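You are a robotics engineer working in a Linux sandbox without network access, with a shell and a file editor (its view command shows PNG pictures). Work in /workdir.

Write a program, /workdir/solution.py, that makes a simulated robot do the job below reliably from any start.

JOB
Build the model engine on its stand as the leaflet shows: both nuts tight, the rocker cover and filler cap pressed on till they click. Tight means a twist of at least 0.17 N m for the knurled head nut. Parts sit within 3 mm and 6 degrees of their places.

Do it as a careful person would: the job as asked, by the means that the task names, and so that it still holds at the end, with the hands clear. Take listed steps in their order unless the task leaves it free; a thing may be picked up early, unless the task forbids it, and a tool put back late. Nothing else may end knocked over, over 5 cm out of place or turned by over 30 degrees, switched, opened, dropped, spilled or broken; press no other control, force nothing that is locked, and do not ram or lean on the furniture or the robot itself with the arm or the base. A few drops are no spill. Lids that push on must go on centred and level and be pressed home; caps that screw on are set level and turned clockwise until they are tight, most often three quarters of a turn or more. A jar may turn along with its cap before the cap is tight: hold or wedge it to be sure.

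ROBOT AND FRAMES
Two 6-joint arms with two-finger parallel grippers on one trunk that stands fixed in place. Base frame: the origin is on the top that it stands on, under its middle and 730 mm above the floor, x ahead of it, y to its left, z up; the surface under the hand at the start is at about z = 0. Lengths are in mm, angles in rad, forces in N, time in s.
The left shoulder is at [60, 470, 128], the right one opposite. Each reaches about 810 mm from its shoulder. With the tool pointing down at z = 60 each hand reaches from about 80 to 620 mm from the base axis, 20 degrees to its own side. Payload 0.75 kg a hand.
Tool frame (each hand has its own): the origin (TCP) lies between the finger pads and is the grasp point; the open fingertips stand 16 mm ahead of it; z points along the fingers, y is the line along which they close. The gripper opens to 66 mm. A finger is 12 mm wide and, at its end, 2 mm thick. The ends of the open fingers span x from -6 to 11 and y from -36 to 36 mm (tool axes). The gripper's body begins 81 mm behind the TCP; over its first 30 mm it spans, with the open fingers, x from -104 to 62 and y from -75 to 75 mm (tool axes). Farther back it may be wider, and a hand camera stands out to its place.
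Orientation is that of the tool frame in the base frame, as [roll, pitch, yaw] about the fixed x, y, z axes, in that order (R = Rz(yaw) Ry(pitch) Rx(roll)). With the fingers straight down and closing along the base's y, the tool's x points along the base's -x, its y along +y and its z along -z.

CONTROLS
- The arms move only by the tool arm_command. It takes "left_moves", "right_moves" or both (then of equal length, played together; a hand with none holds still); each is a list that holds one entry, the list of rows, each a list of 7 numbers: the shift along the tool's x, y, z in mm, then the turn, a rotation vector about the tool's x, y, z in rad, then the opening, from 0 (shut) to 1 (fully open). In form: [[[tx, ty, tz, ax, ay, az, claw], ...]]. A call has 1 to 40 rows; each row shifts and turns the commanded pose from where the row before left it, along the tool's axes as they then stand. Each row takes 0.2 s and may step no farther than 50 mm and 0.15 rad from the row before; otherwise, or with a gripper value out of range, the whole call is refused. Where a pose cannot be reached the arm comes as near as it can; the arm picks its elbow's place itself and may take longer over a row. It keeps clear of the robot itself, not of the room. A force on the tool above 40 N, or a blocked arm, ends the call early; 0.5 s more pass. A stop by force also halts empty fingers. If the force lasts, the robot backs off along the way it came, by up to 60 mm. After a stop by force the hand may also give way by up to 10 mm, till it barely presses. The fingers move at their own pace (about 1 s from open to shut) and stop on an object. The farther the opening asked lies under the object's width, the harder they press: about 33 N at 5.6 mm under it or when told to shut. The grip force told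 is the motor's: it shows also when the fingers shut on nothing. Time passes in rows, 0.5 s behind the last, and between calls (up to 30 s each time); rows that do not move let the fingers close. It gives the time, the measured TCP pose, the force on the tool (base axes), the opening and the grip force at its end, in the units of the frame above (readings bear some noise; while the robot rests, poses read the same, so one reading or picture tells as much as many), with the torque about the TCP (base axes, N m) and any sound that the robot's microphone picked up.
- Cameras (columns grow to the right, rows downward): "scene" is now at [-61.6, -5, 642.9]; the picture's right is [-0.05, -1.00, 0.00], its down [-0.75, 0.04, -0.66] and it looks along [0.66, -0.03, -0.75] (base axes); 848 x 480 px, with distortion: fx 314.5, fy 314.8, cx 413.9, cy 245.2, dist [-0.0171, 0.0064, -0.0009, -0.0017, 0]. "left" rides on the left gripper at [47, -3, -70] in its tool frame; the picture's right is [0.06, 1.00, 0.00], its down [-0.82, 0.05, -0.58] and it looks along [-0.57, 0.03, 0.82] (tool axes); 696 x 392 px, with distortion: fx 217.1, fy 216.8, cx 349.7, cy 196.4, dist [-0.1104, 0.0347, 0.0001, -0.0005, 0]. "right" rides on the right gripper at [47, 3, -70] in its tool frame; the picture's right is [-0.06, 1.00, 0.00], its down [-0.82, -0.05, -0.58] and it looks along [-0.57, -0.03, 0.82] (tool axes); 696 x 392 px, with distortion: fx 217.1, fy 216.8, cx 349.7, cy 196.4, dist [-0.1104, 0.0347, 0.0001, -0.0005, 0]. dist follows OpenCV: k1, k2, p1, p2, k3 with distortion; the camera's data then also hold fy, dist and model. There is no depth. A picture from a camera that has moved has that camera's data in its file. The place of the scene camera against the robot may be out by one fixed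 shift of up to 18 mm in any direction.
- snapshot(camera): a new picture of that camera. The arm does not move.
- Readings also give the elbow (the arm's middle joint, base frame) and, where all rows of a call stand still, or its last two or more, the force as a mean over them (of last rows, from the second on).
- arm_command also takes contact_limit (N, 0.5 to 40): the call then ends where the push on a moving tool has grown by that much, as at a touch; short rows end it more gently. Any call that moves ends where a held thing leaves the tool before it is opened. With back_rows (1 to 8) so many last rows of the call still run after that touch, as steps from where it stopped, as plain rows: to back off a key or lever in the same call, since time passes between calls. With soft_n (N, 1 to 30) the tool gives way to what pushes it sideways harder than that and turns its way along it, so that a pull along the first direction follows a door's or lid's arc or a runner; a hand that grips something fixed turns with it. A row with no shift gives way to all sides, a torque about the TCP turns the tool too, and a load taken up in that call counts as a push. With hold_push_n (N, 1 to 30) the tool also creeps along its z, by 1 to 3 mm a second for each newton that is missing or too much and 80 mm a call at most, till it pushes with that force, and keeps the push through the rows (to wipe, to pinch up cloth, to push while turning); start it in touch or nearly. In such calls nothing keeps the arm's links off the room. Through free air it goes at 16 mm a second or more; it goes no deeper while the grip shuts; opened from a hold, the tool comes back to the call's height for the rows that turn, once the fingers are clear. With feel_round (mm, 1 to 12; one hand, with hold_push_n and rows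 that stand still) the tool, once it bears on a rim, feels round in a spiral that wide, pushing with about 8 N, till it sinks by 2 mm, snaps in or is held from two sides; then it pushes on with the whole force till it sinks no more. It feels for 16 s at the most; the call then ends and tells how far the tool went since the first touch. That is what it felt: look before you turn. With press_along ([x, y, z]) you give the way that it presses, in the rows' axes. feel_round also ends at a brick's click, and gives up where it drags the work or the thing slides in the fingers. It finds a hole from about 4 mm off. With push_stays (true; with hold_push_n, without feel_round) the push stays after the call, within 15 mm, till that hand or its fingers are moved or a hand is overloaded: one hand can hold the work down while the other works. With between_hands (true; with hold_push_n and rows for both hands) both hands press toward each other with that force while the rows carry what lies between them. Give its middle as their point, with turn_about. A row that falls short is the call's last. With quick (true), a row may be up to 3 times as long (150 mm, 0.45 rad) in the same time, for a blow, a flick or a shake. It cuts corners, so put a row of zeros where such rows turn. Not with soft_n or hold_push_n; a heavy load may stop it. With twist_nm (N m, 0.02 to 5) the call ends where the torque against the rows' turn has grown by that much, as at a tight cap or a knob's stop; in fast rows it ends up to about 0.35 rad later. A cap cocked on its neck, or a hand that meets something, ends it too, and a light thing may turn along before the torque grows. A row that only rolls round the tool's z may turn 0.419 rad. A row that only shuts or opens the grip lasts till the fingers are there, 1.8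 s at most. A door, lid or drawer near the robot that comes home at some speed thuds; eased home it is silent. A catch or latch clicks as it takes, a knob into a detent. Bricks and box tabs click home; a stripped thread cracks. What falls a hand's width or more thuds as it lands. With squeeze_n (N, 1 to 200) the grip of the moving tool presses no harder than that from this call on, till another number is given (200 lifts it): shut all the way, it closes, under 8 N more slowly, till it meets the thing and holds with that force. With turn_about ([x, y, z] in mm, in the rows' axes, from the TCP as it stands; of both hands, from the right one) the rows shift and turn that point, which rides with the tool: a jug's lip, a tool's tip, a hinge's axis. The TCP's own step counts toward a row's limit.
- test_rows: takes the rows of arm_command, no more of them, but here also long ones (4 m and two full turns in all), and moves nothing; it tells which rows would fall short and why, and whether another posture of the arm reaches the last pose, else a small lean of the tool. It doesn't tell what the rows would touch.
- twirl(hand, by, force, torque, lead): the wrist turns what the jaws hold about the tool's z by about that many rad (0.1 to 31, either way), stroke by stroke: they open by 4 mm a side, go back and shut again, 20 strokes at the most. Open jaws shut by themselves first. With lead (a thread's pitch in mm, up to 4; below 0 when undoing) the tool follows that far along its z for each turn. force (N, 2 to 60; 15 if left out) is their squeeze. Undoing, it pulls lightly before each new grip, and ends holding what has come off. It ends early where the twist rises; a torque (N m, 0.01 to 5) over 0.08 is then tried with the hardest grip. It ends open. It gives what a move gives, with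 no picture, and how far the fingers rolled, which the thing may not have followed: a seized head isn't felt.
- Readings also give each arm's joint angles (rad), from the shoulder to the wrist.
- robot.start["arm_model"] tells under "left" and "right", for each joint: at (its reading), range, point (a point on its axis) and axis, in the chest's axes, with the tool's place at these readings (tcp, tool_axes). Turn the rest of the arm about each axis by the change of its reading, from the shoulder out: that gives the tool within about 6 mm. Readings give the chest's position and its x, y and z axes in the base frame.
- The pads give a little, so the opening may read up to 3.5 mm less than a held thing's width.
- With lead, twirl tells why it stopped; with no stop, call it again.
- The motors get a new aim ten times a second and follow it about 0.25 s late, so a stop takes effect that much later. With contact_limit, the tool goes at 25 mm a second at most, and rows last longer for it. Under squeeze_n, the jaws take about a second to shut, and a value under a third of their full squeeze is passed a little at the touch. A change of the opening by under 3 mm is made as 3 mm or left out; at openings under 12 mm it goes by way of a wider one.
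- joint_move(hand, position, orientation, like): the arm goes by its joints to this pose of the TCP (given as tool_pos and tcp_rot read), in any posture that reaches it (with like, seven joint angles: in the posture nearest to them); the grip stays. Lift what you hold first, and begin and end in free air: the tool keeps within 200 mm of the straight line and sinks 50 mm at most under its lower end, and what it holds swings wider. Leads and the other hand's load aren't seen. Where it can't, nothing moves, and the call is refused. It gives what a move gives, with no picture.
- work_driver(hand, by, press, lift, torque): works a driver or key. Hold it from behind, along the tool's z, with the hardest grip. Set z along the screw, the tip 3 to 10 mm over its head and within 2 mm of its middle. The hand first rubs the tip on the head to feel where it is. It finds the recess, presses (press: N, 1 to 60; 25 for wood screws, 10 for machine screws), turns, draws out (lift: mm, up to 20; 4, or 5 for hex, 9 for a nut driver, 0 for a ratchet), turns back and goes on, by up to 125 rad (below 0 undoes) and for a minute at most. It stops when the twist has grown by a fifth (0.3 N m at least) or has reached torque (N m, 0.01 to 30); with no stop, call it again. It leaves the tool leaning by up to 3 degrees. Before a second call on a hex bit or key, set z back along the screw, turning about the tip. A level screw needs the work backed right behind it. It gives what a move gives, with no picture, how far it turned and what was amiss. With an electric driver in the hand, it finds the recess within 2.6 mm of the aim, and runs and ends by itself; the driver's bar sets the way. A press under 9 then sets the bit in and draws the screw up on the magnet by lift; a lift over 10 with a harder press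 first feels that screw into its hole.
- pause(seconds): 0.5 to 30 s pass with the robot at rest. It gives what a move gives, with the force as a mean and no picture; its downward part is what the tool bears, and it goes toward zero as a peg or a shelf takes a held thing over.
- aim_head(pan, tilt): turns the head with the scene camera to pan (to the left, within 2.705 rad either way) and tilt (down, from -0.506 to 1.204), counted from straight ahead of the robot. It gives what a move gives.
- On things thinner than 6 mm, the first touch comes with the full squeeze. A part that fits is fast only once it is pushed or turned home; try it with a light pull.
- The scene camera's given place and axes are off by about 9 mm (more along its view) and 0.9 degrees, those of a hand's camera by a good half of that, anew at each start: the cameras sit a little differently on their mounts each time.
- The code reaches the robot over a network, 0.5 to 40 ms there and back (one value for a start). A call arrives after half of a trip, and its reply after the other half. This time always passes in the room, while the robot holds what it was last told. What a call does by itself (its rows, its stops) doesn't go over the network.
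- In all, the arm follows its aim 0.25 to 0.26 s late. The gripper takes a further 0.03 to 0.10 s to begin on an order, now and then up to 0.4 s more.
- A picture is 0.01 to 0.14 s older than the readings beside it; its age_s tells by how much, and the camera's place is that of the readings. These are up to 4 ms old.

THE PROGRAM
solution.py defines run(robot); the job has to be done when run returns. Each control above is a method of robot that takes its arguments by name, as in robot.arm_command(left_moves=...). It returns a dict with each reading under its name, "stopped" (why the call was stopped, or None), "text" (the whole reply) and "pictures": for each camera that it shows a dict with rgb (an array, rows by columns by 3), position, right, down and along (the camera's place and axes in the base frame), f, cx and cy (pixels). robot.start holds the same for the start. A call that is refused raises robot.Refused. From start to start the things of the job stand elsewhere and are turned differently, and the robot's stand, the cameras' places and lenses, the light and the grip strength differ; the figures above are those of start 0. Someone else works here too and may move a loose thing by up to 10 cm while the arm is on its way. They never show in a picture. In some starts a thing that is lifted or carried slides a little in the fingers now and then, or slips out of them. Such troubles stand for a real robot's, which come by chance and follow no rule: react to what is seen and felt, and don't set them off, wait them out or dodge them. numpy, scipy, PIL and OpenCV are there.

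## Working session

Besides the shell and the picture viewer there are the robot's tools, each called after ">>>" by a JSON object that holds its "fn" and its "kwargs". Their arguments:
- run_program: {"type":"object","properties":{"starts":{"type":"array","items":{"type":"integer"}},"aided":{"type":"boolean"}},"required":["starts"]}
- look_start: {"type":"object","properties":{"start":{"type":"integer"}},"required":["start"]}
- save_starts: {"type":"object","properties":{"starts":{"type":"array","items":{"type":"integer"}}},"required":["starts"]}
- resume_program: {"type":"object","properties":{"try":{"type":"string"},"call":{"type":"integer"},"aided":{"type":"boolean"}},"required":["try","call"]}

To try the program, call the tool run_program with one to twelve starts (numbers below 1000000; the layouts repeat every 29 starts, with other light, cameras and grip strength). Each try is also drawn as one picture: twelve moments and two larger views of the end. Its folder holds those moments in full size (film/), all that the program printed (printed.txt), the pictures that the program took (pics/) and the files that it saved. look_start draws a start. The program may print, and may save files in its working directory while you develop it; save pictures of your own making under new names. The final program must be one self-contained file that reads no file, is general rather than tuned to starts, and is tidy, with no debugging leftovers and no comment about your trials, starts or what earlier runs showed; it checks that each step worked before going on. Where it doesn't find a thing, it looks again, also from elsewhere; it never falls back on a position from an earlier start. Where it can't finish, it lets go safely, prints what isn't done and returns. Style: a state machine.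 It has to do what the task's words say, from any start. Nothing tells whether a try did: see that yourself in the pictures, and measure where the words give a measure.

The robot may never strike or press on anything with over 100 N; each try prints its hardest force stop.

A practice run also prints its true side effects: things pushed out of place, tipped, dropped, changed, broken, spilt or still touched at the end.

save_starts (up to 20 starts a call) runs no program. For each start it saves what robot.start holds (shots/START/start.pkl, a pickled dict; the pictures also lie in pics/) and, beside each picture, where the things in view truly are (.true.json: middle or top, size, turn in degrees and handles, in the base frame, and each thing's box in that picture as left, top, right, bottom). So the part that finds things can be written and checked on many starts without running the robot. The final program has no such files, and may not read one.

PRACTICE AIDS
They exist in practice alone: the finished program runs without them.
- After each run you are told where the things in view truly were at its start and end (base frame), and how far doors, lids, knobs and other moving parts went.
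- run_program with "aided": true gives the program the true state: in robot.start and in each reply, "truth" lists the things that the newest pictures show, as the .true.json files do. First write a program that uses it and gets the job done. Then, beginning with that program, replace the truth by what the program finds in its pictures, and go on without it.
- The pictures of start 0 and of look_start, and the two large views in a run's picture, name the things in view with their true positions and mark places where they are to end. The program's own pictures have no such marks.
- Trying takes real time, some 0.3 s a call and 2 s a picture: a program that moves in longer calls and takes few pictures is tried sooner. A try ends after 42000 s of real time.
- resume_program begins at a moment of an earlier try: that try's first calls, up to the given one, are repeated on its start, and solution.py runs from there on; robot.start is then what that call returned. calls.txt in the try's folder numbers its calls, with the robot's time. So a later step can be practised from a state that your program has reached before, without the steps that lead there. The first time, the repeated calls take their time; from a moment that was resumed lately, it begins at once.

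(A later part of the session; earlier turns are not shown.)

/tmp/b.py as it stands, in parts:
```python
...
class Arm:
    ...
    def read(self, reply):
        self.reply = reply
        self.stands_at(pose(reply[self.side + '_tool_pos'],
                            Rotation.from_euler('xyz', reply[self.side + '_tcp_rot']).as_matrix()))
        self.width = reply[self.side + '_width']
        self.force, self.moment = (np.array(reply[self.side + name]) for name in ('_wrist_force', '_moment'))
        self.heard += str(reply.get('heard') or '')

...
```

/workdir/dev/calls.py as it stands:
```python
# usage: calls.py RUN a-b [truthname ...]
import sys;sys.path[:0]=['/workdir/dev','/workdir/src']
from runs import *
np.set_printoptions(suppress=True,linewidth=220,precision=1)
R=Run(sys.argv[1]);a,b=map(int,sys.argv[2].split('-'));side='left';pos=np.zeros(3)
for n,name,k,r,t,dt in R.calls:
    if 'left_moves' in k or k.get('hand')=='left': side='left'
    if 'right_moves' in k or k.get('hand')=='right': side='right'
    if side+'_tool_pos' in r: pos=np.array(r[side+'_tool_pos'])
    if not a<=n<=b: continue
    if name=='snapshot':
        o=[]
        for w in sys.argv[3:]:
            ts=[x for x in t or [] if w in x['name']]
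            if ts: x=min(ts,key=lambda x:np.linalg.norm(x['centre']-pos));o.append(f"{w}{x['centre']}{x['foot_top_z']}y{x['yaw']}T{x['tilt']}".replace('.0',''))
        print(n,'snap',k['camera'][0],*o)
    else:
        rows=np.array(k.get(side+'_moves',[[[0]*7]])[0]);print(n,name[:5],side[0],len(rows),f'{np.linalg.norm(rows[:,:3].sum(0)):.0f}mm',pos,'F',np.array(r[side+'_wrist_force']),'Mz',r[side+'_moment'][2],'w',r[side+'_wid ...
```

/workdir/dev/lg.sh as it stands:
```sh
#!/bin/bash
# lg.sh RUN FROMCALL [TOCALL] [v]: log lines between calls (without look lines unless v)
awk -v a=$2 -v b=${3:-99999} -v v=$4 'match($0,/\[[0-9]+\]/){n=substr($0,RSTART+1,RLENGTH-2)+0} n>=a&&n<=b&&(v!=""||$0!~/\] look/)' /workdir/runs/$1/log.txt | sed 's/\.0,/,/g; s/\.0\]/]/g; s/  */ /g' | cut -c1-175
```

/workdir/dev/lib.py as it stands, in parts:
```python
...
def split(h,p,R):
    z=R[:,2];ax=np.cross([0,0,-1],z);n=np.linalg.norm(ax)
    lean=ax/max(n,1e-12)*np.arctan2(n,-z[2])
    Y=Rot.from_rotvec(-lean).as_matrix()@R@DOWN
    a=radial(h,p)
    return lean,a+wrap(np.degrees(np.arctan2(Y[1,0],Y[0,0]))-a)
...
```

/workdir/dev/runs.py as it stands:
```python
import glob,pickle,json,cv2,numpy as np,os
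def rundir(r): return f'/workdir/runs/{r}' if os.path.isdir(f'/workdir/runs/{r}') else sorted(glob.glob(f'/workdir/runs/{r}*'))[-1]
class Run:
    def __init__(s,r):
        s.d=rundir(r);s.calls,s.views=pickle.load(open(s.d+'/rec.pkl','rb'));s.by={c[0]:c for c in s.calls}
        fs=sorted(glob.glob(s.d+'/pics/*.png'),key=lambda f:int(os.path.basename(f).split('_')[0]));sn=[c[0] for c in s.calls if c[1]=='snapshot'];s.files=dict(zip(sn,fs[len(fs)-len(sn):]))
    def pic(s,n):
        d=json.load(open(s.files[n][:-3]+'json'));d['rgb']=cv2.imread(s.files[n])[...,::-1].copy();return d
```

>>> {"fn": "run_program", "kwargs": {"starts": [121,126,132,144], "aided": true}}

```text
start 121: the program ran to its end; ended at 1717 s after 1442 calls; force stops 1, the hardest at 40 N; side effects: filler cap is still touched; picture: runs/039_start121/film.png
truly, at the start (base frame, mm): engine display stand middle [259.0, -91.0, 69.0], turned -170.0 degrees; model engine block middle [433.0, -74.0, 30.0], turned 77.0 degrees; model piston middle [517.0, 294.0, 21.0], turned -101.0 degrees; model piston middle [374.0, 61.0, 21.0], turned -173.0 degrees; model piston middle [235.0, 20.0, 21.0], turned -78.0 degrees; model piston middle [243.0, 217.0, 21.0], turned 91.0 degrees; model head gasket middle [392.0, 165.0, 19.0], turned -90.0 degrees; model cylinder head middle [461.0, -252.0, 28.0], turned -90.0 degrees; model air cleaner middle [265.0, -386.0, 18.0], turned -114.0 degrees; model exhaust stack middle [382.0, -416.0, 39.0], turned -176.0 degrees; model radiator core middle [452.0, 283.0, 54.0], turned -90.0 degrees; model oil filter middle [302.0, 279.0, 26.0], turned 116.0 degrees; knurled head nut middle [247.0, 140.0, 16.0], turned -87.0 degrees;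 knurled head nut middle [517.0, -371.0, 16.0], turned 173.0 degrees; model rocker cover middle [269.0, -221.0, 21.0], turned 137.0 degrees; model filler cap middle [223.0, -332.0, 16.0], turned 22.0 degrees
truly, at the end (base frame, mm): engine display stand middle [249.0, -74.0, 68.0], turned 177.0 degrees; model engine block middle [241.0, -74.0, 73.0], turned 177.0 degrees; model head gasket middle [240.0, -74.0, 95.0], turned 177.0 degrees; model cylinder head middle [239.0, -78.0, 115.0], turned 177.0 degrees; model air cleaner middle [266.0, -385.0, 18.0], turned -114.0 degrees; model exhaust stack middle [383.0, -415.0, 39.0], turned -176.0 degrees; model radiator core middle [337.0, -79.0, 70.0], turned -3.0 degrees; model oil filter middle [295.0, -35.0, 41.0], turned 85.0 degrees; knurled head nut middle [296.0, -77.0, 123.0], turned -94.0 degrees; knurled head nut middle [184.0, -71.0, 122.0], turned 140.0 degrees; model rocker cover middle [239.0, -74.0, 128.0], turned -3.0 degrees; model filler cap middle [238.0, -73.0, 154.0], turned 37.0 degrees; engine project board middle [363.0, -46.0, 12.0], turned -90.0 degrees; engine leaflet middle [622.0, -47.0, 133.0], turned -90.0 degrees; silicone tub middle [647.0, 443.0, 50.0], turned -76.0 degrees
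LEFT ['filler cap', 'exhaust stack', 'air cleaner'] the filler cap would not go onto its seat

start 126: the program ran to its end; ended at 1177 s after 1046 calls; force stops 0; side effects: none; picture: runs/039_start126/film.png
truly, at the start (base frame, mm): engine display stand middle [405.0, -30.0, 70.0], turned 95.0 degrees; model engine block middle [477.0, 165.0, 30.0], turned -90.0 degrees; model piston middle [466.0, 349.0, 10.0], turned 1.0 degrees; model piston middle [541.0, 286.0, 12.0], turned -168.0 degrees; model piston middle [218.0, -52.0, 21.0], turned 65.0 degrees; model piston middle [242.0, 173.0, 21.0], turned 54.0 degrees; model head gasket middle [392.0, 165.0, 19.0], turned -90.0 degrees; model cylinder head middle [461.0, -252.0, 28.0], turned -90.0 degrees; model air cleaner middle [259.0, -400.0, 18.0], turned -180.0 degrees; model exhaust stack middle [335.0, -375.0, 39.0], turned 38.0 degrees; model radiator core middle [452.0, 283.0, 54.0], turned -90.0 degrees; model oil filter middle [315.0, 267.0, 26.0], turned -76.0 degrees; knurled head nut middle [277.0, -113.0, 16.0], turned -80.0 degrees; knurled head nut middle [246.0, -344.0, 16.0], turned -23.0 degrees; model rocker cover middle [490.0, -378.0, 21.0], turned 124.0 degrees; model filler cap middle [310.0, -271.0, 16.0], turned -131.0 degrees
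truly, at the end (base frame, mm): engine display stand middle [364.0, -45.0, 70.0], turned 87.0 degrees; model engine block middle [363.0, -38.0, 74.0], turned -93.0 degrees; model head gasket middle [363.0, -38.0, 96.0], turned -93.0 degrees; model cylinder head middle [360.0, -36.0, 116.0], turned 87.0 degrees; model air cleaner middle [319.0, -34.0, 134.0], turned 162.0 degrees; model exhaust stack middle [403.0, -10.0, 143.0], turned 65.0 degrees; model radiator core middle [360.0, -134.0, 70.0], turned -93.0 degrees; model oil filter middle [403.0, -91.0, 42.0], turned 86.0 degrees; knurled head nut middle [366.0, 19.0, 124.0], turned -37.0 degrees; knurled head nut middle [361.0, -93.0, 124.0], turned -30.0 degrees; model rocker cover middle [363.0, -37.0, 129.0], turned -92.0 degrees; model filler cap middle [363.0, -37.0, 141.0], turned -104.0 degrees; yellow resin bottle middle [677.0, -477.0, 63.0], turned -98.0 degrees; engine project board middle [362.0, -47.0, 12.0], turned -90.0 degrees; teal resin bottle middle [647.0, -572.0, 63.0], turned -118.0 degrees; silicone tub middle [647.0, 443.0, 50.0], turned -76.0 degrees
LEFT []

start 132: the program ran to its end; ended at 1094 s after 917 calls; force stops 0; side effects: none; picture: runs/039_start132/film.png
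truly, at the start (base frame, mm): engine display stand middle [404.0, -28.0, 70.0], turned -84.0 degrees; model engine block middle [477.0, 165.0, 30.0], turned -90.0 degrees; model piston middle [175.0, 49.0, 10.0], turned -93.0 degrees; model piston middle [473.0, 317.0, 21.0], turned 147.0 degrees; model piston middle [371.0, 325.0, 21.0], turned -106.0 degrees; model piston middle [249.0, 328.0, 21.0], turned -39.0 degrees; model head gasket middle [392.0, 165.0, 19.0], turned -90.0 degrees; model cylinder head middle [461.0, -252.0, 28.0], turned -90.0 degrees; model air cleaner middle [428.0, -446.0, 14.0], turned -90.0 degrees; model exhaust stack middle [287.0, -419.0, 39.0], turned -27.0 degrees; model radiator core middle [452.0, 283.0, 54.0], turned -90.0 degrees; model oil filter middle [529.0, 345.0, 17.0], turned -101.0 degrees; knurled head nut middle [332.0, -176.0, 16.0], turned 115.0 degrees; knurled head nut middle [371.0, -220.0, 16.0], turned -38.0 degrees; model rocker cover middle [219.0, -320.0, 21.0], turned 118.0 degrees; model filler cap middle [248.0, -6.0, 16.0], turned -5.0 degrees
truly, at the end (base frame, mm): engine display stand middle [368.0, -19.0, 70.0], turned -81.0 degrees; model engine block middle [369.0, -27.0, 74.0], turned -81.0 degrees; model head gasket middle [369.0, -27.0, 96.0], turned -81.0 degrees; model cylinder head middle [373.0, -26.0, 116.0], turned -81.0 degrees; model air cleaner middle [413.0, -19.0, 134.0], turned 26.0 degrees; model exhaust stack middle [336.0, -60.0, 143.0], turned 28.0 degrees; model radiator core middle [353.0, 69.0, 70.0], turned -81.0 degrees; model oil filter middle [319.0, 18.0, 42.0], turned -153.0 degrees; knurled head nut middle [360.0, 28.0, 124.0], turned 129.0 degrees; knurled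 head nut middle [378.0, -82.0, 124.0], turned -23.0 degrees; model rocker cover middle [369.0, -27.0, 129.0], turned -80.0 degrees; model filler cap middle [369.0, -27.0, 141.0], turned 79.0 degrees; engine project board middle [362.0, -47.0, 12.0], turned -90.0 degrees; yellow resin bottle middle [677.0, -477.0, 63.0], turned -98.0 degrees; silicone tub middle [647.0, 443.0, 50.0], turned -76.0 degrees; teal resin bottle middle [647.0, -572.0, 63.0], turned -118.0 degrees
LEFT []

start 144: the program ran to its end; ended at 1070 s after 852 calls; force stops 0; side effects: none; picture: runs/039_start144/film.png
truly, at the start (base frame, mm): engine display stand middle [266.0, -49.0, 70.0], turned 56.0 degrees; model engine block middle [462.0, 157.0, 30.0], turned -89.0 degrees; model piston middle [281.0, 311.0, 21.0], turned -34.0 degrees; model piston middle [379.0, 349.0, 12.0], turned 155.0 degrees; model piston middle [229.0, 344.0, 10.0], turned -171.0 degrees; model piston middle [267.0, 137.0, 21.0], turned 104.0 degrees; model head gasket middle [377.0, 155.0, 19.0], turned -89.0 degrees; model cylinder head middle [456.0, -260.0, 28.0], turned -89.0 degrees; model air cleaner middle [488.0, -399.0, 18.0], turned 178.0 degrees; model exhaust stack middle [300.0, -286.0, 39.0], turned 177.0 degrees; model radiator core middle [434.0, 275.0, 54.0], turned -89.0 degrees; model oil filter middle [234.0, 182.0, 26.0], turned 9.0 degrees; knurled head nut middle [301.0, -406.0, 16.0], turned 41.0 degrees; knurled head nut middle [352.0, -361.0, 16.0], turned -129.0 degrees; model rocker cover middle [355.0, -238.0, 21.0], turned -89.0 degrees; model filler cap middle [394.0, -429.0, 16.0], turned -24.0 degrees
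truly, at the end (base frame, mm): engine display stand middle [272.0, -52.0, 70.0], turned 52.0 degrees; model engine block middle [277.0, -46.0, 74.0], turned 52.0 degrees; model piston middle [300.0, -16.0, 82.0], turned -101.0 degrees; model piston middle [269.0, -56.0, 75.0], turned 88.0 degrees; model piston middle [254.0, -75.0, 82.0], turned 34.0 degrees; model piston middle [285.0, -36.0, 76.0], turned -160.0 degrees; model head gasket middle [277.0, -46.0, 96.0], turned -128.0 degrees; model cylinder head middle [274.0, -43.0, 116.0], turned 52.0 degrees; model air cleaner middle [242.0, -19.0, 134.0], turned -74.0 degrees; model exhaust stack middle [324.0, -47.0, 143.0], turned -159.0 degrees; model radiator core middle [218.0, -123.0, 70.0], turned 52.0 degrees; model oil filter middle [278.0, -113.0, 42.0], turned 75.0 degrees; knurled head nut middle [243.0, -90.0, 124.0], turned 86.0 degrees; knurled head nut middle [311.0, -2.0, 124.0], turned -86.0 degrees; model rocker cover middle [277.0, -46.0, 129.0], turned -128.0 degrees; model filler cap middle [277.0, -46.0, 141.0], turned 27.0 degrees
LEFT []
```

```bash
cd /workdir; for d in runs/039_*; do echo $d; dev/brief.sh $(basename $d); done
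```

```text
runs/039_start121
++++++ SEARCH[27,t57]i+i+i+i+i+i+i+ii+i+iiiiiiiiiiiiiiiiiiiiii+
[204] adiator r3.4 [11,11]  DRAG[214,t515]
[218] adiator l3.0 [40,41] aaa end 1.1 [0.8 -0.5] 0.6 |0.92
[250]  filter l1.8 [10,10] aaa end 1.4 [-0. -0.5] 0.2 |0.72
[292] block r0.8 [0,1] 
[307] block r1.8 [20,19] aa t3.4/0.7 t-2.1/0.8 t-6.9/0.9 end 0.6 [0.1 0.6] 0.3 |0.9
[382] piston r0.8 [0,1] aaa end 15.0 [-0.6 -0.1] 0.0 |0.98[-0.3 -0.3 1.9 0.1 -0.1 0. ]
[437] piston l1.3 [10,10] a RIM1.4 aa end 16.3 [0.3 -0.4] 0.1 |0.98
[499] piston l1.2 [10,11] aa end 16.2 [-0.2 -0.5] 0.1 |0.97
[562] piston l1.5 [9,11] a end 17.3 [-0.6 -0.7] 0.2 |0.97
[618] gasket l2.3 [30,31] aa t3.9/0.3 t0.8/0.8 t-1.8/1.2 t-5.1/1.2 t-8.7/1.1 t-11.4/0.4 |0.78
[668] head r0.8 [0,1] aaa t5.6/1.0 t-0.7/1.5 t-5.8/2.0 t-12.4/2.4 end 0.4 [-0. 0.2] 0.8 |0.75
[726] nut l1.8 [20,20] aa end 7.2 [0.1 0.6] 0.0.,,.,.,,.,.,,.,., STOP[805] the torque grew by th,, T0.18,0.18,0.23,0.27] |0.69
[887] nut r0.8 [0,1] aa end 7.9 [-0.1 -0.2] 0.0.,,,.,.,.,.,,.,.,.,, STOP[975] the torque grew by th,, T0.16,0.23,0.26,0.3] |0.76
[1006] r cover r0.9 [0,1] aa SNAP end 0.9 [-0.6 0.] 0.2 |0.86
[1055] ler cap r0.7 [0,1] aaaa end -2.5 [3.1 4.2] 0.4 RIM-8.4 aa STOP[1108] the force on the tool !!stopped in row 2 (right hand): the force on the tool passed i RECOVER[1108,t1404]aaa end 6.5 [0.5 0.4] 0.4 RIM0.7 a end 6.2 [-1. -0.4] 0.4 RIM0.2 a end 5.8 [-0.3 -0.1] 0.4 RIM-0.2 aa end 6.0 [0.4 -0.5] 0.3 RIM0.0 aa end 6.1 [-0.9 0.9] 0.4 RIM0.1 a end 6.0 [1.7 0.1 0.1] 0.4 RIM0.0 aa end 6.0 [0. -1.1] 0.4 RIM-0.0 a end 5.9 [0.5 1.1] 0.3 RIM-0.1 aa end 6.0 [1.6 -1.3 0.1] 0.4 RIM0.0 aa end 6.2 [-1.4 -0.9] 0.4 RIM0.2  !!the filler cap would not go onto its seat RECOVER[1275,t1560]a end 5.9 [0.5 0.6] 0.6 RIM-0.2 a end 6.2 [0.4 -0.7] 0.4 RIM0.2 aa end 6.1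 [-0.1 -0.3] 0.4 RIM0.0 aa end 5.9 [-0.1 -0.3] 0.5 RIM-0.1 aa end 6.1 [-0.2 -1.8] 0.4 RIM0.0 a end 5.9 [0.6 -0.6] 0.5 RIM-0.1 aaa end 6.2 [-0.1 3. -0.1] 0.4 RIM0.2 a end 6.0 [2.2 -0.9 0.1] 0.3 RIM0.0 a end 5.9 [-1.2 -0.4] 0.4 RIM-0.0 aa end 6.0 [1.3 2.4] 0.5 RIM0.1  !!the filler cap would not go onto its seat RECOVER[1442,t1717]
STOPPED BY TEST
Given up (the filler cap would not go onto its seat). Not done: filler cap, exhaust stack, air cleaner
END 1442 1716.8 4217 96
runs/039_start126
++++++ SEARCH[27,t56]i+i+i+i+i+i+i+i+iii+iiiii+
[70] adiator l4.1 [10,10]  DRAG[81,t146]
[90] adiator l10.9 [10,10]  DRAG[100,t170]
[109] adiator l3.0 [40,40] aaa end 0.6 [-0.1 -4.7] 1.3 |0.9
[185]  filter l2.8 [0,0]  SET_DOWN[196,t231]
[229]  filter r2.0 [10,10] aaaa end -1.6 [-0.1 -0.8] 0.1 |0.77
[262] block l2.1 [20,20] a t4.6/0.3 t-1.0/0.3 t-5.6/0.4 end 1.4 [-0.3 -1.] 0.8 |0.9
[344] piston r0.7 [0,0] a end 16.7 [0.3 0.2] 0.3 |0.0 |0.98
[386] piston l1.5 [20,20] aa end 15.0 [0.6 -0.1] 0.0 |0.9
[424] piston l1.7 [10,10] a end 15.0 [0.3 -0.2] 0.2 |0.94
[529] piston l4.5 [46,45]  SET_DOWN[540,t506]
[549] piston l1.2 [10,10] aa end 15.0 [0.2 -0.5] 0.1 |0.94
[581] gasket l1.7 [20,20] aa t4.9/0.5 t0.7/0.7 t-0.8/0.4 t-5.2/0.2 t-10.6/0.7 |0.89[-0.2 0.3 1.9 -0. 0. 0. ]
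[626] head r1.2 [10,10] aaa t4.9/0.7 t2.1/1.1 t-0.3/1.5 t-2.8/2.1 t-3.6/2.9 t-1.7/0.4 t-4.5/0.8 t-5.5/1.4 t-7.0/1.9 end 1.0 [0.3 0.9] 0.6 |0.73
[693] nut r0.7 [0,0] a end 7.1 [0.1 -0.1] 0.0.,.,.,,.,.,.,.,.,.,., STOP[786] the torque grew by th, T0.12,-0.1,0.24,0.28] |0.79
[816] nut r1.9 [20,20] aa end 6.6 [0.6 0.5] 0.0.,,.,.,.,.,,.,., STOP[895] the torque grew by th, T0.16,0.2,0.21,0.3] |0.86
[911] r cover r0.9 [0,0] aa SNAP end 0.7 [0.5 -0.1] 0.7 |0.9
[942] ler cap r0.7 [0,0] aaa SNAP end 0.2 [-0.4 0.1] 0.4 |0.92
[976] t stack r1.5 [20,20] aa end 1.1 [1.2 -0.4] 0.2 |0.64
[1015] cleaner r0.6 [0,0] aaa end 0.8 [-0.1 0.4] 0.2 |0.63 FINISH[1045,t1174]
The engine is built.
END 1046 1177.2 3454 65
runs/039_start132
++++++ SEARCH[27,t55]i+i+i+i+i+i+i+i+i+i+
[56] adiator r3.9 [10,10]  DRAG[65,t122]
[72] adiator l0.6 [0,0] aa end 0.4 [0.6 -0.1] 0.0 |0.77
[101]  filter l2.0 [20,20] a end 0.2 [0.8 -0.3] 0.2 |0.96
[127] block l2.1 [20,20] aa t5.2/0.4 t2.1/0.3 t-2.3/0.3 t-7.1/0.5 end 0.5 [0.4 -0.7] 0.9 |0.89
[178] piston l2.3 [31,30] aa end 15.2 [0.3 -0.7] 0.0 |0.96
[211] piston l1.5 [20,20] aaa end 15.6 [0.4 -0.3] 0.2 |0.97
[248] piston l1.2 [10,10] aa end 15.0 [-0. 0.3] 0.1 |0.95
[354] piston r6.1 [33,53]  SET_DOWN[366,t406]
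[389] piston r1.2 [10,10] aaa end 16.2 [0.1 -0.4] 0.1 |0.97[0.1 -0.2 1.7 0.1 0. 0. ]
[434] gasket l1.7 [20,20] aa t6.0/0.0 t1.5/0.0 t-1.0/0.1 t-5.8/4.8 t-4.0/0.1 t-8.6/0.0 t-9.9/1.1 t-13.5/1.0 |0.87
[484] head r1.4 [10,10] a t5.1/0.0 t0.1/0.3 t-4.2/0.5 t-9.5/0.9 end 0.0 [0.9 2.7] 0.3 |0.74
[529] nut r1.7 [20,20] a RIM0.4 aaa RIM1.1 aa end 6.6 [0. 0.7] 0.1.,.,.,.,.,.,., STOP[622] the torque grew by th, T0.13,0.22,0.21,0.29] |0.77
[639] nut r0.7 [0,0] aaa end 7.4 [0.3 0.1] 0.0.,.,.,.,,.,.,.,.,., STOP[733] the torque grew by th,, T[0.0,0.22,0.25,0.25] |0.81
[751] r cover r1.3 [2,1] aa SNAP end 1.1 [0.4 0.4] 0.4 |0.92
[816] ler cap r1.2 [10,10] a SNAP end 0.2 [-0.5 -0.3] 0.4 |0.96
[844] t stack r0.5 [0,0] a end 1.3 [0.4 0.2] 0.3 |0.73
[870] cleaner r2.5 [6,8]  SET_DOWN[881,t1053]
[890] cleaner r1.6 [20,20] a end 0.0 [1.4 0.4] 0.6 |0.67 FINISH[916,t1091]
The engine is built.
END 917 1094.1 2996 57
runs/039_start144
++++++ SEARCH[27,t56]i+i+i+i+i+ii+i+i+i+i+
[56] adiator l2.3 [30,30] aaa end -3.8 [1.6 -0.7] 0.3 |0.88
[90]  filter r2.9 [30,30] aaa end 1.1 [-0.3 0.6] 0.2 |0.77
[120] block l1.6 [10,10] aaa t5.8/0.1 t1.2/0.0 t-1.2/0.0 t-4.7/0.2 t-8.9/0.3 end 0.8 [-0.4 -0.9] 0.0 |0.92
[179] piston l0.6 [0,0]  SEARCH[183,t261]i+
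[188] piston l0.7 [1,0] aaa end 15.5 [0. -0.2] 0.0 |0.98
[231] piston l0.9 [0,0] a end 14.6 [0.2 -0.2] 0.5 |0.93
[271] piston l1.0 [10,10] aaa end 15.1 [0.6 -0.3] 0.0 |0.96
[333] piston l5.4 [39,52]  SET_DOWN[344,t408]
[353] piston r0.7 [0,0] aaa end 16.5 [0.4 0.6] 0.1 |0.95[-0.3 -0.1 1.7 0. -0.1 0. ]
[396] gasket l1.2 [10,10] aaaa t5.7/0.4 t0.1/0.2 t-4.1/0.1 t-5.7/0.1 t-11.3/2.1 t-15.6/2.5 |0.88
[447] head r0.7 [0,0] a t1.1/0.3 t-4.5/0.4 t-10.3/0.6 end 0.8 [-1.2 0.] 0.7 |0.77
[493] nut r0.7 [0,0] aaaa end 7.4 [-0.5 -0.2] 0.0.,.,,.,.,,.,.,., STOP[571] the torque grew by th, T0.16,0.22,0.25,0.26] |0.78[-0.1 0.2 1.6 0.2 0.5 0. ]
[591] nut r0.9 [0,0] aaa end 8.2 [-1.1 -0.6] 0.0.,,,,,,.,,.,.,.,.,,.,, STOP[686] the torque grew by th, T0.19,0.23,0.25,0.32] |0.75[-0.1 0.3 1.7 -0. 0.3 0. ]
[705] r cover r0.8 [0,0] aaa SNAP end 0.8 [-0.1 -0.] 0.2 |0.9
[735] ler cap r0.5 [0,1] aaaaa SNAP end 0.9 [-0.8 -0.6] 0.1 |0.89
[770] t stack r0.5 [0,0] aaa end -0.9 [0.7 2.] 0.4 |0.62
[823] cleaner r0.6 [0,0] aa end -0.5 [-0.6 0.5] 0.8 |0.63 FINISH[851,t1064]
The engine is built.
END 852 1069.9 2952 56
```

```bash
cd /workdir; dev/lg.sh 039_start121 1055 1150 v | cut -c1-170; python3 dev/calls.py 039_start121 1085-1112 cap cover stand | cut -c1-260
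```

```text
== [1055] t=1350 real=2828 PICK filler cap me [ 222.6 -333. 16. ] z9.0 y-0.1 T0.0 | true [223, -332, 16] [9, 23] y22.0 T0
 move filler cap right cost 0.7 mounts True lean [0, 1] goal [236.3 -81. 132.5] T1
 [1057] look r er cap:40,0.80,0.6
 [1059] look r er cap:40,0.93,0.3
 [1061] look r er cap:39,0.91,0.4
 [1064] look r er cap:15,0.94,0.8
 [1066] look r er cap:15,0.92,0.3 stand:20,0.26,2.6!
== [1066] t=1361 real=2840 INSERT filler cap me [ 221.6 -333.7 51.8] z44.8 y0.4 T0.4 | true [222, -333, 52] [45, 58] y22.0 T0
 [1068] look r er cap:15,0.95,0.5 stand:57,0.87,0.3 cover:82,0.60,1.5 diator:44,0.82,0.6 block:32,0.86,1.2 head:122,0.64,0.5
 [1070] look r er cap:15,0.90,0.3 stand:51,0.86,0.3 cover:72,0.85,1.1 diator:41,0.88,0.5 block:31,0.89,1.0 head:124,0.67,0.6
 [1072] look r er cap:15,0.90,1.2 stand:53,0.88,0.4 cover:59,0.95,1.3 diator:38,0.89,0.8 block:29,0.87,0.4 head:132,0.69,0.8
 align [0. 0. 0.] [-2.7 0.5 -0.1] 0.0 4.1
 [1074] look r er cap:15,0.88,0.4 stand:50,0.86,0.5 cover:65,0.92,0.5 diator:38,0.84,0.5 block:28,0.88,0.4 head:129,0.68,0.6
 align [0. 0. 0.] [-0.1 1.9 -0. ] 0.0 5.2
 [1076] look r er cap:15,0.92,0.8 stand:51,0.86,0.3 cover:60,0.90,0.5 diator:38,0.87,0.6 block:29,0.87,0.5 head:134,0.67,0.8
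 align [0. 0. 0.] [-0.9 0.8 -0. ] -0.0 3.7
 [1078] look r er cap:16,0.96,0.8 stand:50,0.89,0.7 cover:60,0.94,0.5 diator:38,0.84,0.5 block:29,0.85,0.4 head:131,0.68,0.3
 align [0. 0. 0.] [-0.8 0.3 -0. ] -0.0 3.8
 sink 9.8 F0 -> 6.6 [ 0.1 1.5 -0. ] [ 0.2 1.4 15.1]
 sink 6.0 F2.5 -> 6.4 [ 0.4 1.8 -0. ] [-0.9 -1.7 14.6]
 sink 5.0 F0 -> 6.0 [ 0.8 2.4 -0. ] [ 0.5 0.1 12.8]
 sink 5.0 F2.5 -> 5.0 [1.6 3.3 0. ] [ 0. 1.4 14.7]
 sink 5.0 F5.0 -> 3.9 [2.2 3.6 0. ] [-0.1 1.3 12.8]
 sink 5.0 F10.0 -> 1.3 [3.3 4.1 0. ] [ 0.2 0.3 18.7]
 sink 5.0 F10.0 -> 1.2 [3.3 4.2 0. ] [-1.1 0.9 21.9]
 sink 5.0 F15.0 -> 1.1 [3.3 4.3 0. ] [-1.8 1.7 27.8]
 sink 5.0 F20.0 -> -2.1 [3.3 4.3 0. ] [-0.9 -0.3 25.4]
 sink 3.0 F20.0 -> -2.2 [3.3 4.4 0. ] [-0.9 1.4 31.4]
 sink 3.0 F25.0 -> -2.2 [3.3 4.4 0. ] [-1.1 0.9 31.9]
 sink 3.0 F30.0 -> -2.3 [3.3 4.4 0. ] [-1.5 1.1 37.2]
 [1091] look r stand:42,0.84,0.3 cover:64,0.91,0.5 diator:41,0.88,0.4 block:29,0.90,0.3 head:128,0.71,0.2
 end -2.5 [3.1 4.2 0. ] 0.4
 [1092] look r stand:42,0.87,0.2 cover:64,0.91,0.4 diator:41,0.85,0.4 block:29,0.88,0.4 head:128,0.73,0.2
 rim -8.4 [3.1 4.2 0. ] -> -8.4 [3.1 4.2 0. ] 0.8
 [1094] look r er cap:14,0.70,3.8 stand:45,0.87,0.4 cover:80,0.86,1.8 diator:45,0.87,0.8 block:29,0.88,0.4 head:123,0.64,1.6
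 [1096] look r er cap:14,0.75,0.9 stand:49,0.87,0.5 cover:67,0.91,0.3 diator:39,0.87,0.4 block:28,0.91,0.3 head:122,0.67,0.2
 align [0.2 0. 0. ] [1.5 2.1 0. ] -0.0 4.5
 [1098] look r er cap:15,0.74,0.5 stand:52,0.88,0.3 cover:60,0.92,0.4 diator:35,0.83,0.4 block:31,0.85,0.4 head:126,0.66,0.2
 align [0.2 0. 0. ] [ 0.9 -0.2 0. ] -0.0 1.9
 sink 7.9 F0 -> 5.6 [ 0.8 -0.6 0. ] [-0.6 0.1 14.9]
 sink 5.6 F2.5 -> 5.5 [ 0.8 -0.5 0. ] [-0.1 0.6 16.7]
 sink 5.0 F0 -> 5.5 [ 0.8 -0.5 0. ] [ 0.4 0.5 13.7]
 sink 5.0 F2.5 -> 5.5 [ 0.9 -0.4 0. ] [-0.8 -0.7 15.1]
 sink 5.0 F5.0 -> 5.2 [ 0.8 -0.5 0. ] [-0.3 0.6 17.7]
 sink 5.0 F10.0 -> -1.2 [-0.4 -2.1 0. ] [-1.1 0.1 16. ]
 sink 3.8 F10.0 -> -1.5 [-0.4 -2. 0. ] [-0.3 1. 22.4]
 sink 3.5 F15.0 -> -1.5 [-0.4 -2.1 0. ] [-0.8 -1.5 24.4]
 sink 3.5 F20.0 -> -1.5 [-0.4 -2.1 0. ] [-1.8 -1. 30. ]
 [1108] arm_command stopped in row 2 (right hand): the force on the tool passed its limit at 40 N (the readings are from after the stop); the commanded pose is now the me
Setback: stopped in row 2 (right hand): the force on the tool passed its limit at 40 N (the readings are from after the stop); the commanded pose is now the measured one
== [1108] t=1404 real=2981 RECOVER filler cap me [235.1 -82.8 138.4] z131.4 y28.9 T2.5 | true [236, -81, 152] [140, 164] y34.0 T35
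== [1112] t=1407 real=2993 INSERT filler cap me [233.9 -84. 150.5] z143.5 y29.1 T1.9 | true [236, -81, 152] [140, 164] y34.0 T35
 [1114] look r er cap:14,0.97,2.6 stand:58,0.84,0.5 cover:79,0.77,0.5 diator:43,0.83,1.1 block:32,0.87,0.6 head:121,0.72,0.2
 [1116] look r er cap:14,0.94,1.7 stand:44,0.87,0.3 cover:81,0.85,1.2 diator:45,0.82,0.5 block:29,0.87,0.3 head:135,0.62,0.4
 [1118] look r stand:50,0.87,0.6 cover:58,0.53,0.6 diator:22,0.92,1.1 head:111,0.73,0.6
 align [0. 0. 0.] [-1.9 1.4 -0.1] 0.0 4.5
 [1120] look r stand:50,0.87,0.4 cover:57,0.59,0.9 diator:21,0.88,1.2 head:109,0.72,0.4
 align [0. 0. 0.] [-1.8 0.3 -0.1] -0.0 3.8
 [1122] look r stand:50,0.87,0.3 cover:60,0.63,0.8 diator:25,0.84,1.1 head:113,0.72,0.5
 align [0. 0. 0.] [0.5 0.5 0. ] 0.0 4.2
 sink 10.2 F0 -> 7.2 [0.8 0.6 0. ] [-0.7 -0.2 13.8]
 sink 6.0 F2.5 -> 7.1 [0.7 0.5 0. ] [-0.1 2.2 15.1]
 sink 5.0 F0 -> 7.0 [0.7 0.5 0. ] [ 0.6 1.7 13. ]
 sink 5.0 F2.5 -> 7.0 [0.7 0.5 0. ] [ 0.1 1.1 14.7]
 sink 5.0 F5.0 -> 7.0 [0.7 0.5 0. ] [ 0.5 0.4 15.7]
 sink 5.0 F10.0 -> 6.9 [0.7 0.5 0. ] [-0.7 0.4 20.2]
 sink 5.0 F15.0 -> 6.7 [0.7 0.6 0. ] [-0.9 1.4 26. ]
 sink 5.0 F20.0 -> 6.6 [0.7 0.6 0. ] [ 0. 1.1 32.8]
 sink 5.0 F25.0 -> 6.6 [0.7 0.6 0. ] [-1.2 1.4 34.1]
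 [1132] look r stand:44,0.90,0.7 cover:59,0.88,0.5 diator:35,0.75,1.0 head:131,0.68,0.5
 end 6.5 [0.5 0.4 0. ] 0.4
 [1133] look r stand:47,0.85,0.5 cover:59,0.90,0.8 diator:34,0.76,0.8 head:131,0.69,0.6
 rim 0.7 [0.5 0.3 0. ] -> 0.2 [0.6 0.5 0. ] 0.9
 [1135] look r stand:47,0.88,0.4 cover:69,0.85,1.0 diator:37,0.75,0.6 head:133,0.63,0.5
 [1137] look r stand:52,0.88,0.7 cover:58,0.76,0.6 diator:36,0.91,1.4 head:109,0.74,0.6
 align [-0.2 -0.2 0. ] [-1. -0.2 -0. ] 0.0 3.8
 sink 9.8 F0 -> 6.7 [-0.8 -0. -0. ] [-0.8 -0.2 14.6]
 sink 6.0 F2.5 -> 6.6 [-0.8 -0. -0. ] [-1.2 0.5 14.7]
 sink 5.0 F0 -> 6.6 [-0.8 -0. -0. ] [-0.5 -0.3 11.9]
 sink 5.0 F2.5 -> 6.5 [-0.7 -0.1 -0. ] [-0.4 1.5 13.8]
 sink 5.0 F5.0 -> 6.5 [-0.7 -0.1 -0. ] [-1.6 0.6 15.5]
 sink 5.0 F10.0 -> 6.5 [-0.8 -0. -0. ] [-2.4 0.1 19.2]
 sink 5.0 F15.0 -> 6.5 [-0.8 -0.1 -0. ] [-0.8 1.8 26.1]
 sink 5.0 F20.0 -> 6.4 [-0.7 -0.1 -0. ] [-0.4 1.2 31.4]
 sink 5.0 F25.0 -> 6.4 [-0.7 -0. -0. ] [-0.4 0.4 35.9]
 [1147] look r stand:46,0.89,0.4 cover:59,0.89,0.6 diator:37,0.88,0.4 block:21,0.88,0.6 head:129,0.68,0.5
 end 6.2 [-1. -0.4 -0. ] 0.4
 [1148] look r stand:47,0.91,0.3 cover:59,0.93,0.5 diator:36,0.89,0.5 block:20,0.86,0.3 head:129,0.68,0.7
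 rim 0.2 [-1. -0.4 -0. ] -> 0.1 [-1. -0.4 -0. ] 1.0
 [1150] look r er cap:14,0.98,1.0 stand:48,0.87,0.4 cover:64,0.90,0.7 diator:39,0.84,1.0 head:134,0.67,0.3
1085 arm_c r 3 3mm [240.7 -72.9 151.3] F [-1.1  0.9 21.9] Mz 0.01 w 15.5  
1086 arm_c r 3 6mm [240.6 -72.9 151.2] F [-1.8  1.7 27.8] Mz -0.02 w 15.5  
1087 arm_c r 3 6mm [240.7 -73.  148. ] F [-0.9 -0.3 25.4] Mz 0.02 w 15.2  
1088 arm_c r 2 0mm [240.7 -73.  147.9] F [-0.9  1.4 31.4] Mz -0.03 w 15.2  
1089 arm_c r 2 6mm [240.7 -73.  147.9] F [-1.1  0.9 31.9] Mz 0.02 w 15.2  
1090 arm_c r 2 6mm [240.7 -73.  147.8] F [-1.5  1.1 37.2] Mz 0.03 w 15.2  
1091 snap r cap[238, -76, 142][131, 154]y35T32 cover[237, -80, 128][115, 140]y-1T1 stand[246, -80, 68][6, 131]y179T1
1092 snap r cap[238, -76, 142][131, 154]y35T32 cover[237, -80, 128][115, 140]y-1T1 stand[246, -80, 68][6, 131]y179T1
1093 arm_c r 5 72mm [240.3 -74.6 164.6] F [ 0.1  0.3 -3.1] Mz -0.04 w 15.2  
1094 snap r cap[238, -78, 159][148, 171]y35T33 cover[237, -80, 128][115, 140]y-1T1 stand[246, -80, 68][6, 131]y179T1
1095 arm_c r 6 21mm [238.8 -75.6 159.7] F [0.2 1.1 3. ] Mz -0.05 w 15.2  
1096 snap r cap[236, -79, 155][143, 167]y34T35 cover[237, -80, 128][115, 140]y-1T1 stand[246, -80, 68][6, 131]y179T1
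1097 arm_c r 6 3mm [238.1 -77.6 157. ] F [0.3 1.2 1.8] Mz -0.05 w 15.2  
1098 snap r cap[236, -81, 152][140, 164]y34T35 cover[237, -80, 128][115, 140]y-1T1 stand[246, -80, 68][6, 131]y179T1
1099 arm_c r 3 11mm [237.8 -78.2 154.7] F [-0.6  0.1 14.9] Mz -0.09 w 15.0  
1100 arm_c r 3 3mm [237.7 -78.3 154.6] F [-0.1  0.6 16.7] Mz -0.05 w 15.0  
1101 arm_c r 3 3mm [237.7 -78.3 154.6] F [ 0.4  0.5 13.7] Mz -0.06 w 15.0  
1102 arm_c r 3 3mm [237.7 -78.4 154.6] F [-0.8 -0.7 15.1] Mz -0.04 w 15.0  
1103 arm_c r 3 3mm [237.6 -78.6 154.3] F [-0.3  0.6 17.7] Mz -0.04 w 15.0  
1104 arm_c r 3 6mm [236.6 -80.2 147.9] F [-1.1  0.1 16. ] Mz 0.05 w 15.0  
1105 arm_c r 2 5mm [236.6 -80.2 147.6] F [-0.3  1.  22.4] Mz 0.07 w 14.8  
1106 arm_c r 2 6mm [236.6 -80.3 147.6] F [-0.8 -1.5 24.4] Mz 0.01 w 14.8  
1107 arm_c r 2 6mm [236.6 -80.4 147.6] F [-1.8 -1.  30. ] Mz -0.04 w 14.8  
1108 arm_c r 2 6mm [236.5 -80.3 147.6] F [ 0.  -0.3  1. ] Mz -0.02 w 14.8  stopped in row 2 (right hand): the force on the to
1109 pause r 1 0mm [236.4 -80.6 147.6] F [-0.3 -0.8  0.3] Mz -0.01 w 14.8  Traceback (most recent call last):
  File "/workdir/dev/calls.py", line 18, in <module>
    rows=np.array(k.get(side+'_moves',[[[0]*7]])[0]);print(n,name[:5],side[0],len(rows),f'{np.linalg.norm(rows[:,:3].sum(0)):.0f}mm',pos,'F',np.array(r[side+'_wrist_force']),'Mz',r[side+'_moment'][2],'w',r[side+'_width'],r.get('heard') or '',(r['stopped'] or '')[:50])
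                                                                                                                                                      ~^^^^^^^^^^^^^^^^^^^^^
KeyError: 'right_wrist_force'
```

```bash
cd /workdir; cat > dev/sinks.py <<'E'
# sinks.py partname runglob : sink sequences (height/aside/force)
import sys,re,glob,numpy as np
for d in sorted(sum((glob.glob('/workdir/runs/'+g) for g in sys.argv[2:]),[])):
    try: L=open(d+'/log.txt').read().split('\n')
    except FileNotFoundError: continue
    on=False;o=[];n=0
    for l in L:
        if l.startswith('=='): on='INSERT' in l and sys.argv[1] in l
        if not on: continue
        V=[np.array(x.split(),float) for x in re.findall(r'\[([-\d. e]+)\]',l)]
        if 'align' in l: o=[f'a{np.hypot(*V[1][:2]):.1f}']
        if 'sink' in l: o.append(f"{l.split('->')[1].split()[0]}/{np.hypot(*V[0][:2]):.1f}/{V[1][2]:.0f}")
        if 'snap' in l: o.append('SNAP')
        if (' end ' in l or ' rim ' in l) and o and n<3: print(d[-12:],*o);o=[];n+=1
E
python3 dev/sinks.py "filler cap" '02[5-9]*' '03*'; python3 dev/sinks.py "cover" '03*'
```

```text
/028_start42 a0.2 0.8/0.9/10 0.8/0.8/13 0.6/0.8/17 SNAP 0.0/0.4/18
/028_start47 a0.5 7.1/0.5/8 7.2/0.5/8 7.2/0.6/10 6.2/1.2/16 -0.3/0.9/16 SNAP -1.2/0.9/22
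030_start100 a0.6 1.4/0.3/10 1.3/0.5/14 1.2/0.5/18 1.1/0.5/20 SNAP -1.5/0.5/25
032_start107 a0.8 1.5/0.6/2 1.5/0.5/4 1.5/0.5/6 1.3/0.5/11 1.2/0.4/15 SNAP 0.6/0.4/18
032_start108 a0.3 4.4/0.3/3 2.0/0.4/4 2.0/0.3/4 1.8/0.4/6 1.5/0.4/10 SNAP 0.4/0.5/13
034_start145 a0.5 1.9/0.3/6 1.9/0.4/11 1.8/0.4/14 1.7/0.4/18 SNAP 0.8/0.4/20
035_start120 a0.5 1.5/0.4/2 1.1/0.2/4 1.1/0.1/6 0.9/0.2/10 0.8/0.1/16 0.5/0.1/20 SNAP -1.8/0.3/23
035_start147 a0.7 1.3/0.5/7 0.9/0.9/13 0.9/1.0/18 0.6/1.2/24 0.4/1.5/28 SNAP -0.5/1.4/30
036_start123 a0.5 1.2/0.3/9 1.3/0.3/10 1.1/0.1/14 SNAP 0.1/0.7/16
038_start117 a0.4 3.9/0.6/2 1.3/1.1/3 1.2/1.2/5 1.2/1.2/7 1.2/1.2/9 1.1/1.2/12 0.9/1.1/16 SNAP -0.4/0.6/20
038_start122 a0.6 1.4/0.4/9 1.4/0.3/9 1.3/0.3/12 1.3/0.3/14 1.2/0.2/17 SNAP 0.1/0.3/20
039_start121 a0.9 6.6/1.5/15 6.4/1.8/15 6.0/2.5/13 5.0/3.7/15 3.9/4.2/13 1.3/5.3/19 1.2/5.3/22 1.1/5.4/28 -2.1/5.4/25 -2.2/5.5/31 -2.2/5.5/32 -2.3/5.5/37
039_start121 a0.7 7.2/1.0/14 7.1/0.9/15 7.0/0.9/13 7.0/0.9/15 7.0/0.9/16 6.9/0.9/20 6.7/0.9/26 6.6/0.9/33 6.6/0.9/34
039_start121 a1.0 6.7/0.8/15 6.6/0.8/15 6.6/0.8/12 6.5/0.7/14 6.5/0.7/16 6.5/0.8/19 6.5/0.8/26 6.4/0.7/31 6.4/0.7/36
039_start126 a0.4 5.8/0.5/5 5.7/0.3/5 1.4/0.3/4 1.4/0.3/4 1.3/0.4/6 1.2/0.4/9 1.1/0.3/12 0.7/0.5/16 SNAP -0.1/0.4/19
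039_start132 a0.6 3.0/0.5/2 1.4/0.7/4 1.3/0.7/7 1.2/0.7/9 1.1/0.7/12 0.9/0.4/15 SNAP -0.0/0.4/20
039_start144 a0.2 1.9/0.8/11 1.9/0.9/11 1.9/0.9/9 1.8/0.8/16 1.7/0.9/19 SNAP 0.6/0.3/23
030_start100 a1.1 7.1/1.1/11 1.5/0.7/7 1.2/0.7/9 SNAP 0.1/0.4/16
032_start107 a0.9 5.8/0.1/1 3.1/0.7/1 3.1/0.7/1 2.2/0.5/4 2.2/0.3/7 2.1/0.4/10 2.0/0.3/15 SNAP 0.6/0.6/19
032_start108 a0.5 2.7/0.4/2 1.3/0.8/5 0.6/0.6/8 SNAP -0.2/0.9/13
032_start116 a0.5 2.0/0.4/9 1.9/0.1/10 1.1/0.6/17 SNAP 0.5/0.1/20
034_start145 a0.4 1.9/0.4/6 1.5/0.5/12 1.3/0.4/16 SNAP 0.3/0.1/22
035_start120 a0.7 5.2/1.2/1 1.9/1.6/1 0.9/1.8/4 0.7/1.7/9 0.3/1.7/12 0.1/1.7/16 SNAP -0.5/1.5/21
035_start147 a0.5 2.1/0.5/4 1.1/0.6/11 SNAP 0.1/0.5/14
036_start123 a0.3 1.9/0.1/5 2.0/0.1/8 1.8/0.3/12 1.5/0.2/16 SNAP 0.4/0.4/20
038_start117 a0.4 3.1/0.4/2 2.9/0.2/2 2.0/0.1/12 1.9/0.1/13 SNAP 1.0/0.5/12
038_start122 a0.3 1.9/0.6/9 1.8/0.6/11 1.6/0.7/12 1.6/0.6/16 SNAP 0.5/0.5/19
039_start121 a0.3 1.7/0.4/8 1.5/0.5/14 1.4/0.6/16 SNAP 0.5/0.1/17
039_start126 a0.7 6.9/0.3/4 2.1/0.6/1 1.5/0.6/4 1.4/0.6/5 1.4/0.6/9 1.1/0.4/12 SNAP 0.1/0.5/16
039_start132 a0.6 2.1/0.5/2 2.1/0.4/5 1.9/0.2/6 1.6/0.2/8 1.3/0.4/12 SNAP -0.1/0.1/15
039_start144 a0.6 2.1/0.6/7 1.9/0.6/13 1.8/0.7/15 1.7/0.8/15 SNAP 0.7/1.1/19
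```

```bash
cd /workdir; dev/lg.sh 039_start121 27 204 | grep -v "^ sight" | cut -c1-150 | tr '\n' ';' | cut -c1-3000; echo;  dev/lg.sh 039_start126 27 70 | grep -v "^ sight" | cut -c1-150 | tail -12; free -m; ls -la runs/039_start121 | head -20; du -sh runs; df -h /workdir | tail -1
```

```text
== [27] t=57 real=67 SEARCH radiator ; inspect [317.7 284.2 14. ]; ADOPT oil filter 0.76 True me [301.8 278.2 26.2] z9.2 y-0.2 T0.0 | true [302, 279, 26] [9, 43] y116.0 T0; inspect [251.6 222.3 14. ]; ADOPT piston 0.77 True me [242.7 215.4 20.9] z8.9 y0.8 T0.0 | true [243, 217, 21] [9, 33] y91.0 T0; inspect [251.4 140.3 14. ]; ADOPT nut 0.72 True me [246.8 138.3 16.1] z9.1 y-2.9 T0.0 | true [247, 140, 16] [9, 23] y-87.0 T0; inspect [364.3 71.6 17.9]; ADOPT piston 0.77 True me [375. 59. 20.9] z8.9 y0.6 T0.0 | true [374, 61, 21] [9, 33] y-173.0 T0; inspect [245.1 20.3 14. ]; ADOPT piston 0.77 True me [235.9 17.8 20.9] z8.9 y2.4 T0.0 | true [235, 20, 21] [9, 33] y-78.0 T0; inspect [ 226.3 -331.6 14. ]; ADOPT filler cap 0.82 True me [ 222.2 -334.1 16. ] z9.0 y-0.1 T0.0 | true [223, -332, 16] [9, 23] y22.0 T0; inspect [ 266.2 -379.7 14. ]; ADOPT air cleaner 0.70 True me [ 263.9 -387.5 18. ] z9.0 y-0.0 T0.0 | true [265, -386, 18] [9, 27] y-114.0 T0; inspect [ 201. -180.3 14.1]; inspect [ 524.2 -382.3 14. ]; ADOPT nut 0.74 True me [ 516.6 -371.6 17.7] z10.7 y1.3 T0.4 | true [517, -371, 16] [9, 23] y173.0 T0; inspect [ 414. -442. 14.]; ADOPT exhaust stack 0.63 True me [ 382.8 -416.6 39.2] z9.2 y3.4 T0.0 | true [382, -416, 39] [9, 69] y-176.0 T0; inspect [547.1 326.3 16.7]; inspect [ 481.4 -121.9 14.8]; inspect [497.5 -3.8 14.9]; inspect [523.5 12.2 15. ]; inspect [519.4 78.4 15.1]; inspect [519.5 -37.8 14.9]; inspect [487.5 -33.8 14.9]; inspect [507.5 64.4 15. ]; inspect [497.5 -69.8 14.8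]; inspect [ 501.5 -105.8 14.8]; inspect [519.5 40.2 15.1]; inspect [473.5 40.2 15. ]; inspect [511.6 -83.6 14.7]; inspect [491.5 28.2 15. ]; inspect [489.4 74.3 14.8]; inspect [501.4 -47.7 14.7]; inspect [521.4 159.7 14. ]; inspect [204.8 -28.4 14.8]; inspect [505.5 16.2 15. ]; inspect [501.5 46.4 14.4]; inspect [519.5 -57.6 14.4]; inspect [513. 326.2 16.1]; ADOPT piston 0.77 True me [517.2 294.9 19.5] z7.5 y-0.0 T1.6 | true [517, 294, 21] [9, 33] y-102.0 T0;== [201] t=497 real=532 CHOOSE radiator ;== [204] t=497 real=535 PICK radiator me [259.2 -90.8 37.4] z7.3 y-170.2 T0.9 | true [259, -91, 69] [6, 131] y-170.0 T1; move stand right cost 3.4 mounts False lean [11, 11] goal [246.6 -72.8 7.3] T1;

 inspect [ 381.1 -361.3 13.9]
 inspect [ 374.4 -411.5 14. ]
 ADOPT exhaust stack 0.48 True me [ 338.9 -375.7 39. ] z9.0 y-0.1 T0.0 | true [335, -375, 39] [9, 69] y38.0 T0
 inspect [ 240.4 -419.4 14. ]
 inspect [ 509.4 -100.8 13.9]
 inspect [493.3 45.3 13.9]
 inspect [537.1 207.3 13.9]
 inspect [556.9 284.4 14. ]
 ADOPT piston 0.83 True me [544.3 286.1 12. ] z-0.0 y-0.0 T0.0 | true [541, 286, 12] [0, 24] y-168.0 T0
== [70] t=129 real=140 CHOOSE radiator 
== [70] t=129 real=143 PICK radiator me [407.9 -29.7 38.6] z8.6 y95.4 T0.1 | true [405, -30, 70] [9, 130] y95.0 T0
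 move stand left cost 4.1 mounts False lean [10, 10] goal [387.9 -16.5 8.6] T0
               total        used        free      shared  buff/cache   available
Mem:            3984         356        3143          13         732        3628
Swap:              0           0           0
total 9284
drwxr-xr-x  5 agent agent    4096 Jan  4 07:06 .
drwxr-xr-x 80 agent agent    4096 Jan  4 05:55 ..
-rw-r--r--  1 agent agent   33890 Jan  1  1970 calls.txt
drwxr-xr-x  2 agent agent    4096 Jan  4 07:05 ck
drwxr-xr-x  2 agent agent    4096 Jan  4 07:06 film
-rw-r--r--  1 agent agent 1395731 Jan  1  1970 film.png
-rw-r--r--  1 agent agent   76723 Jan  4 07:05 log.txt
drwxr-xr-x  2 agent agent   32768 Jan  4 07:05 pics
-rw-r--r--  1 agent agent      94 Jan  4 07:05 printed.txt
-rw-r--r--  1 agent agent 7927361 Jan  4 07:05 rec.pkl
-rw-r--r--  1 agent agent     157 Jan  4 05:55 solution.py
5.9G	runs
/dev/vda        252G  7.6G   74G  10% /
```

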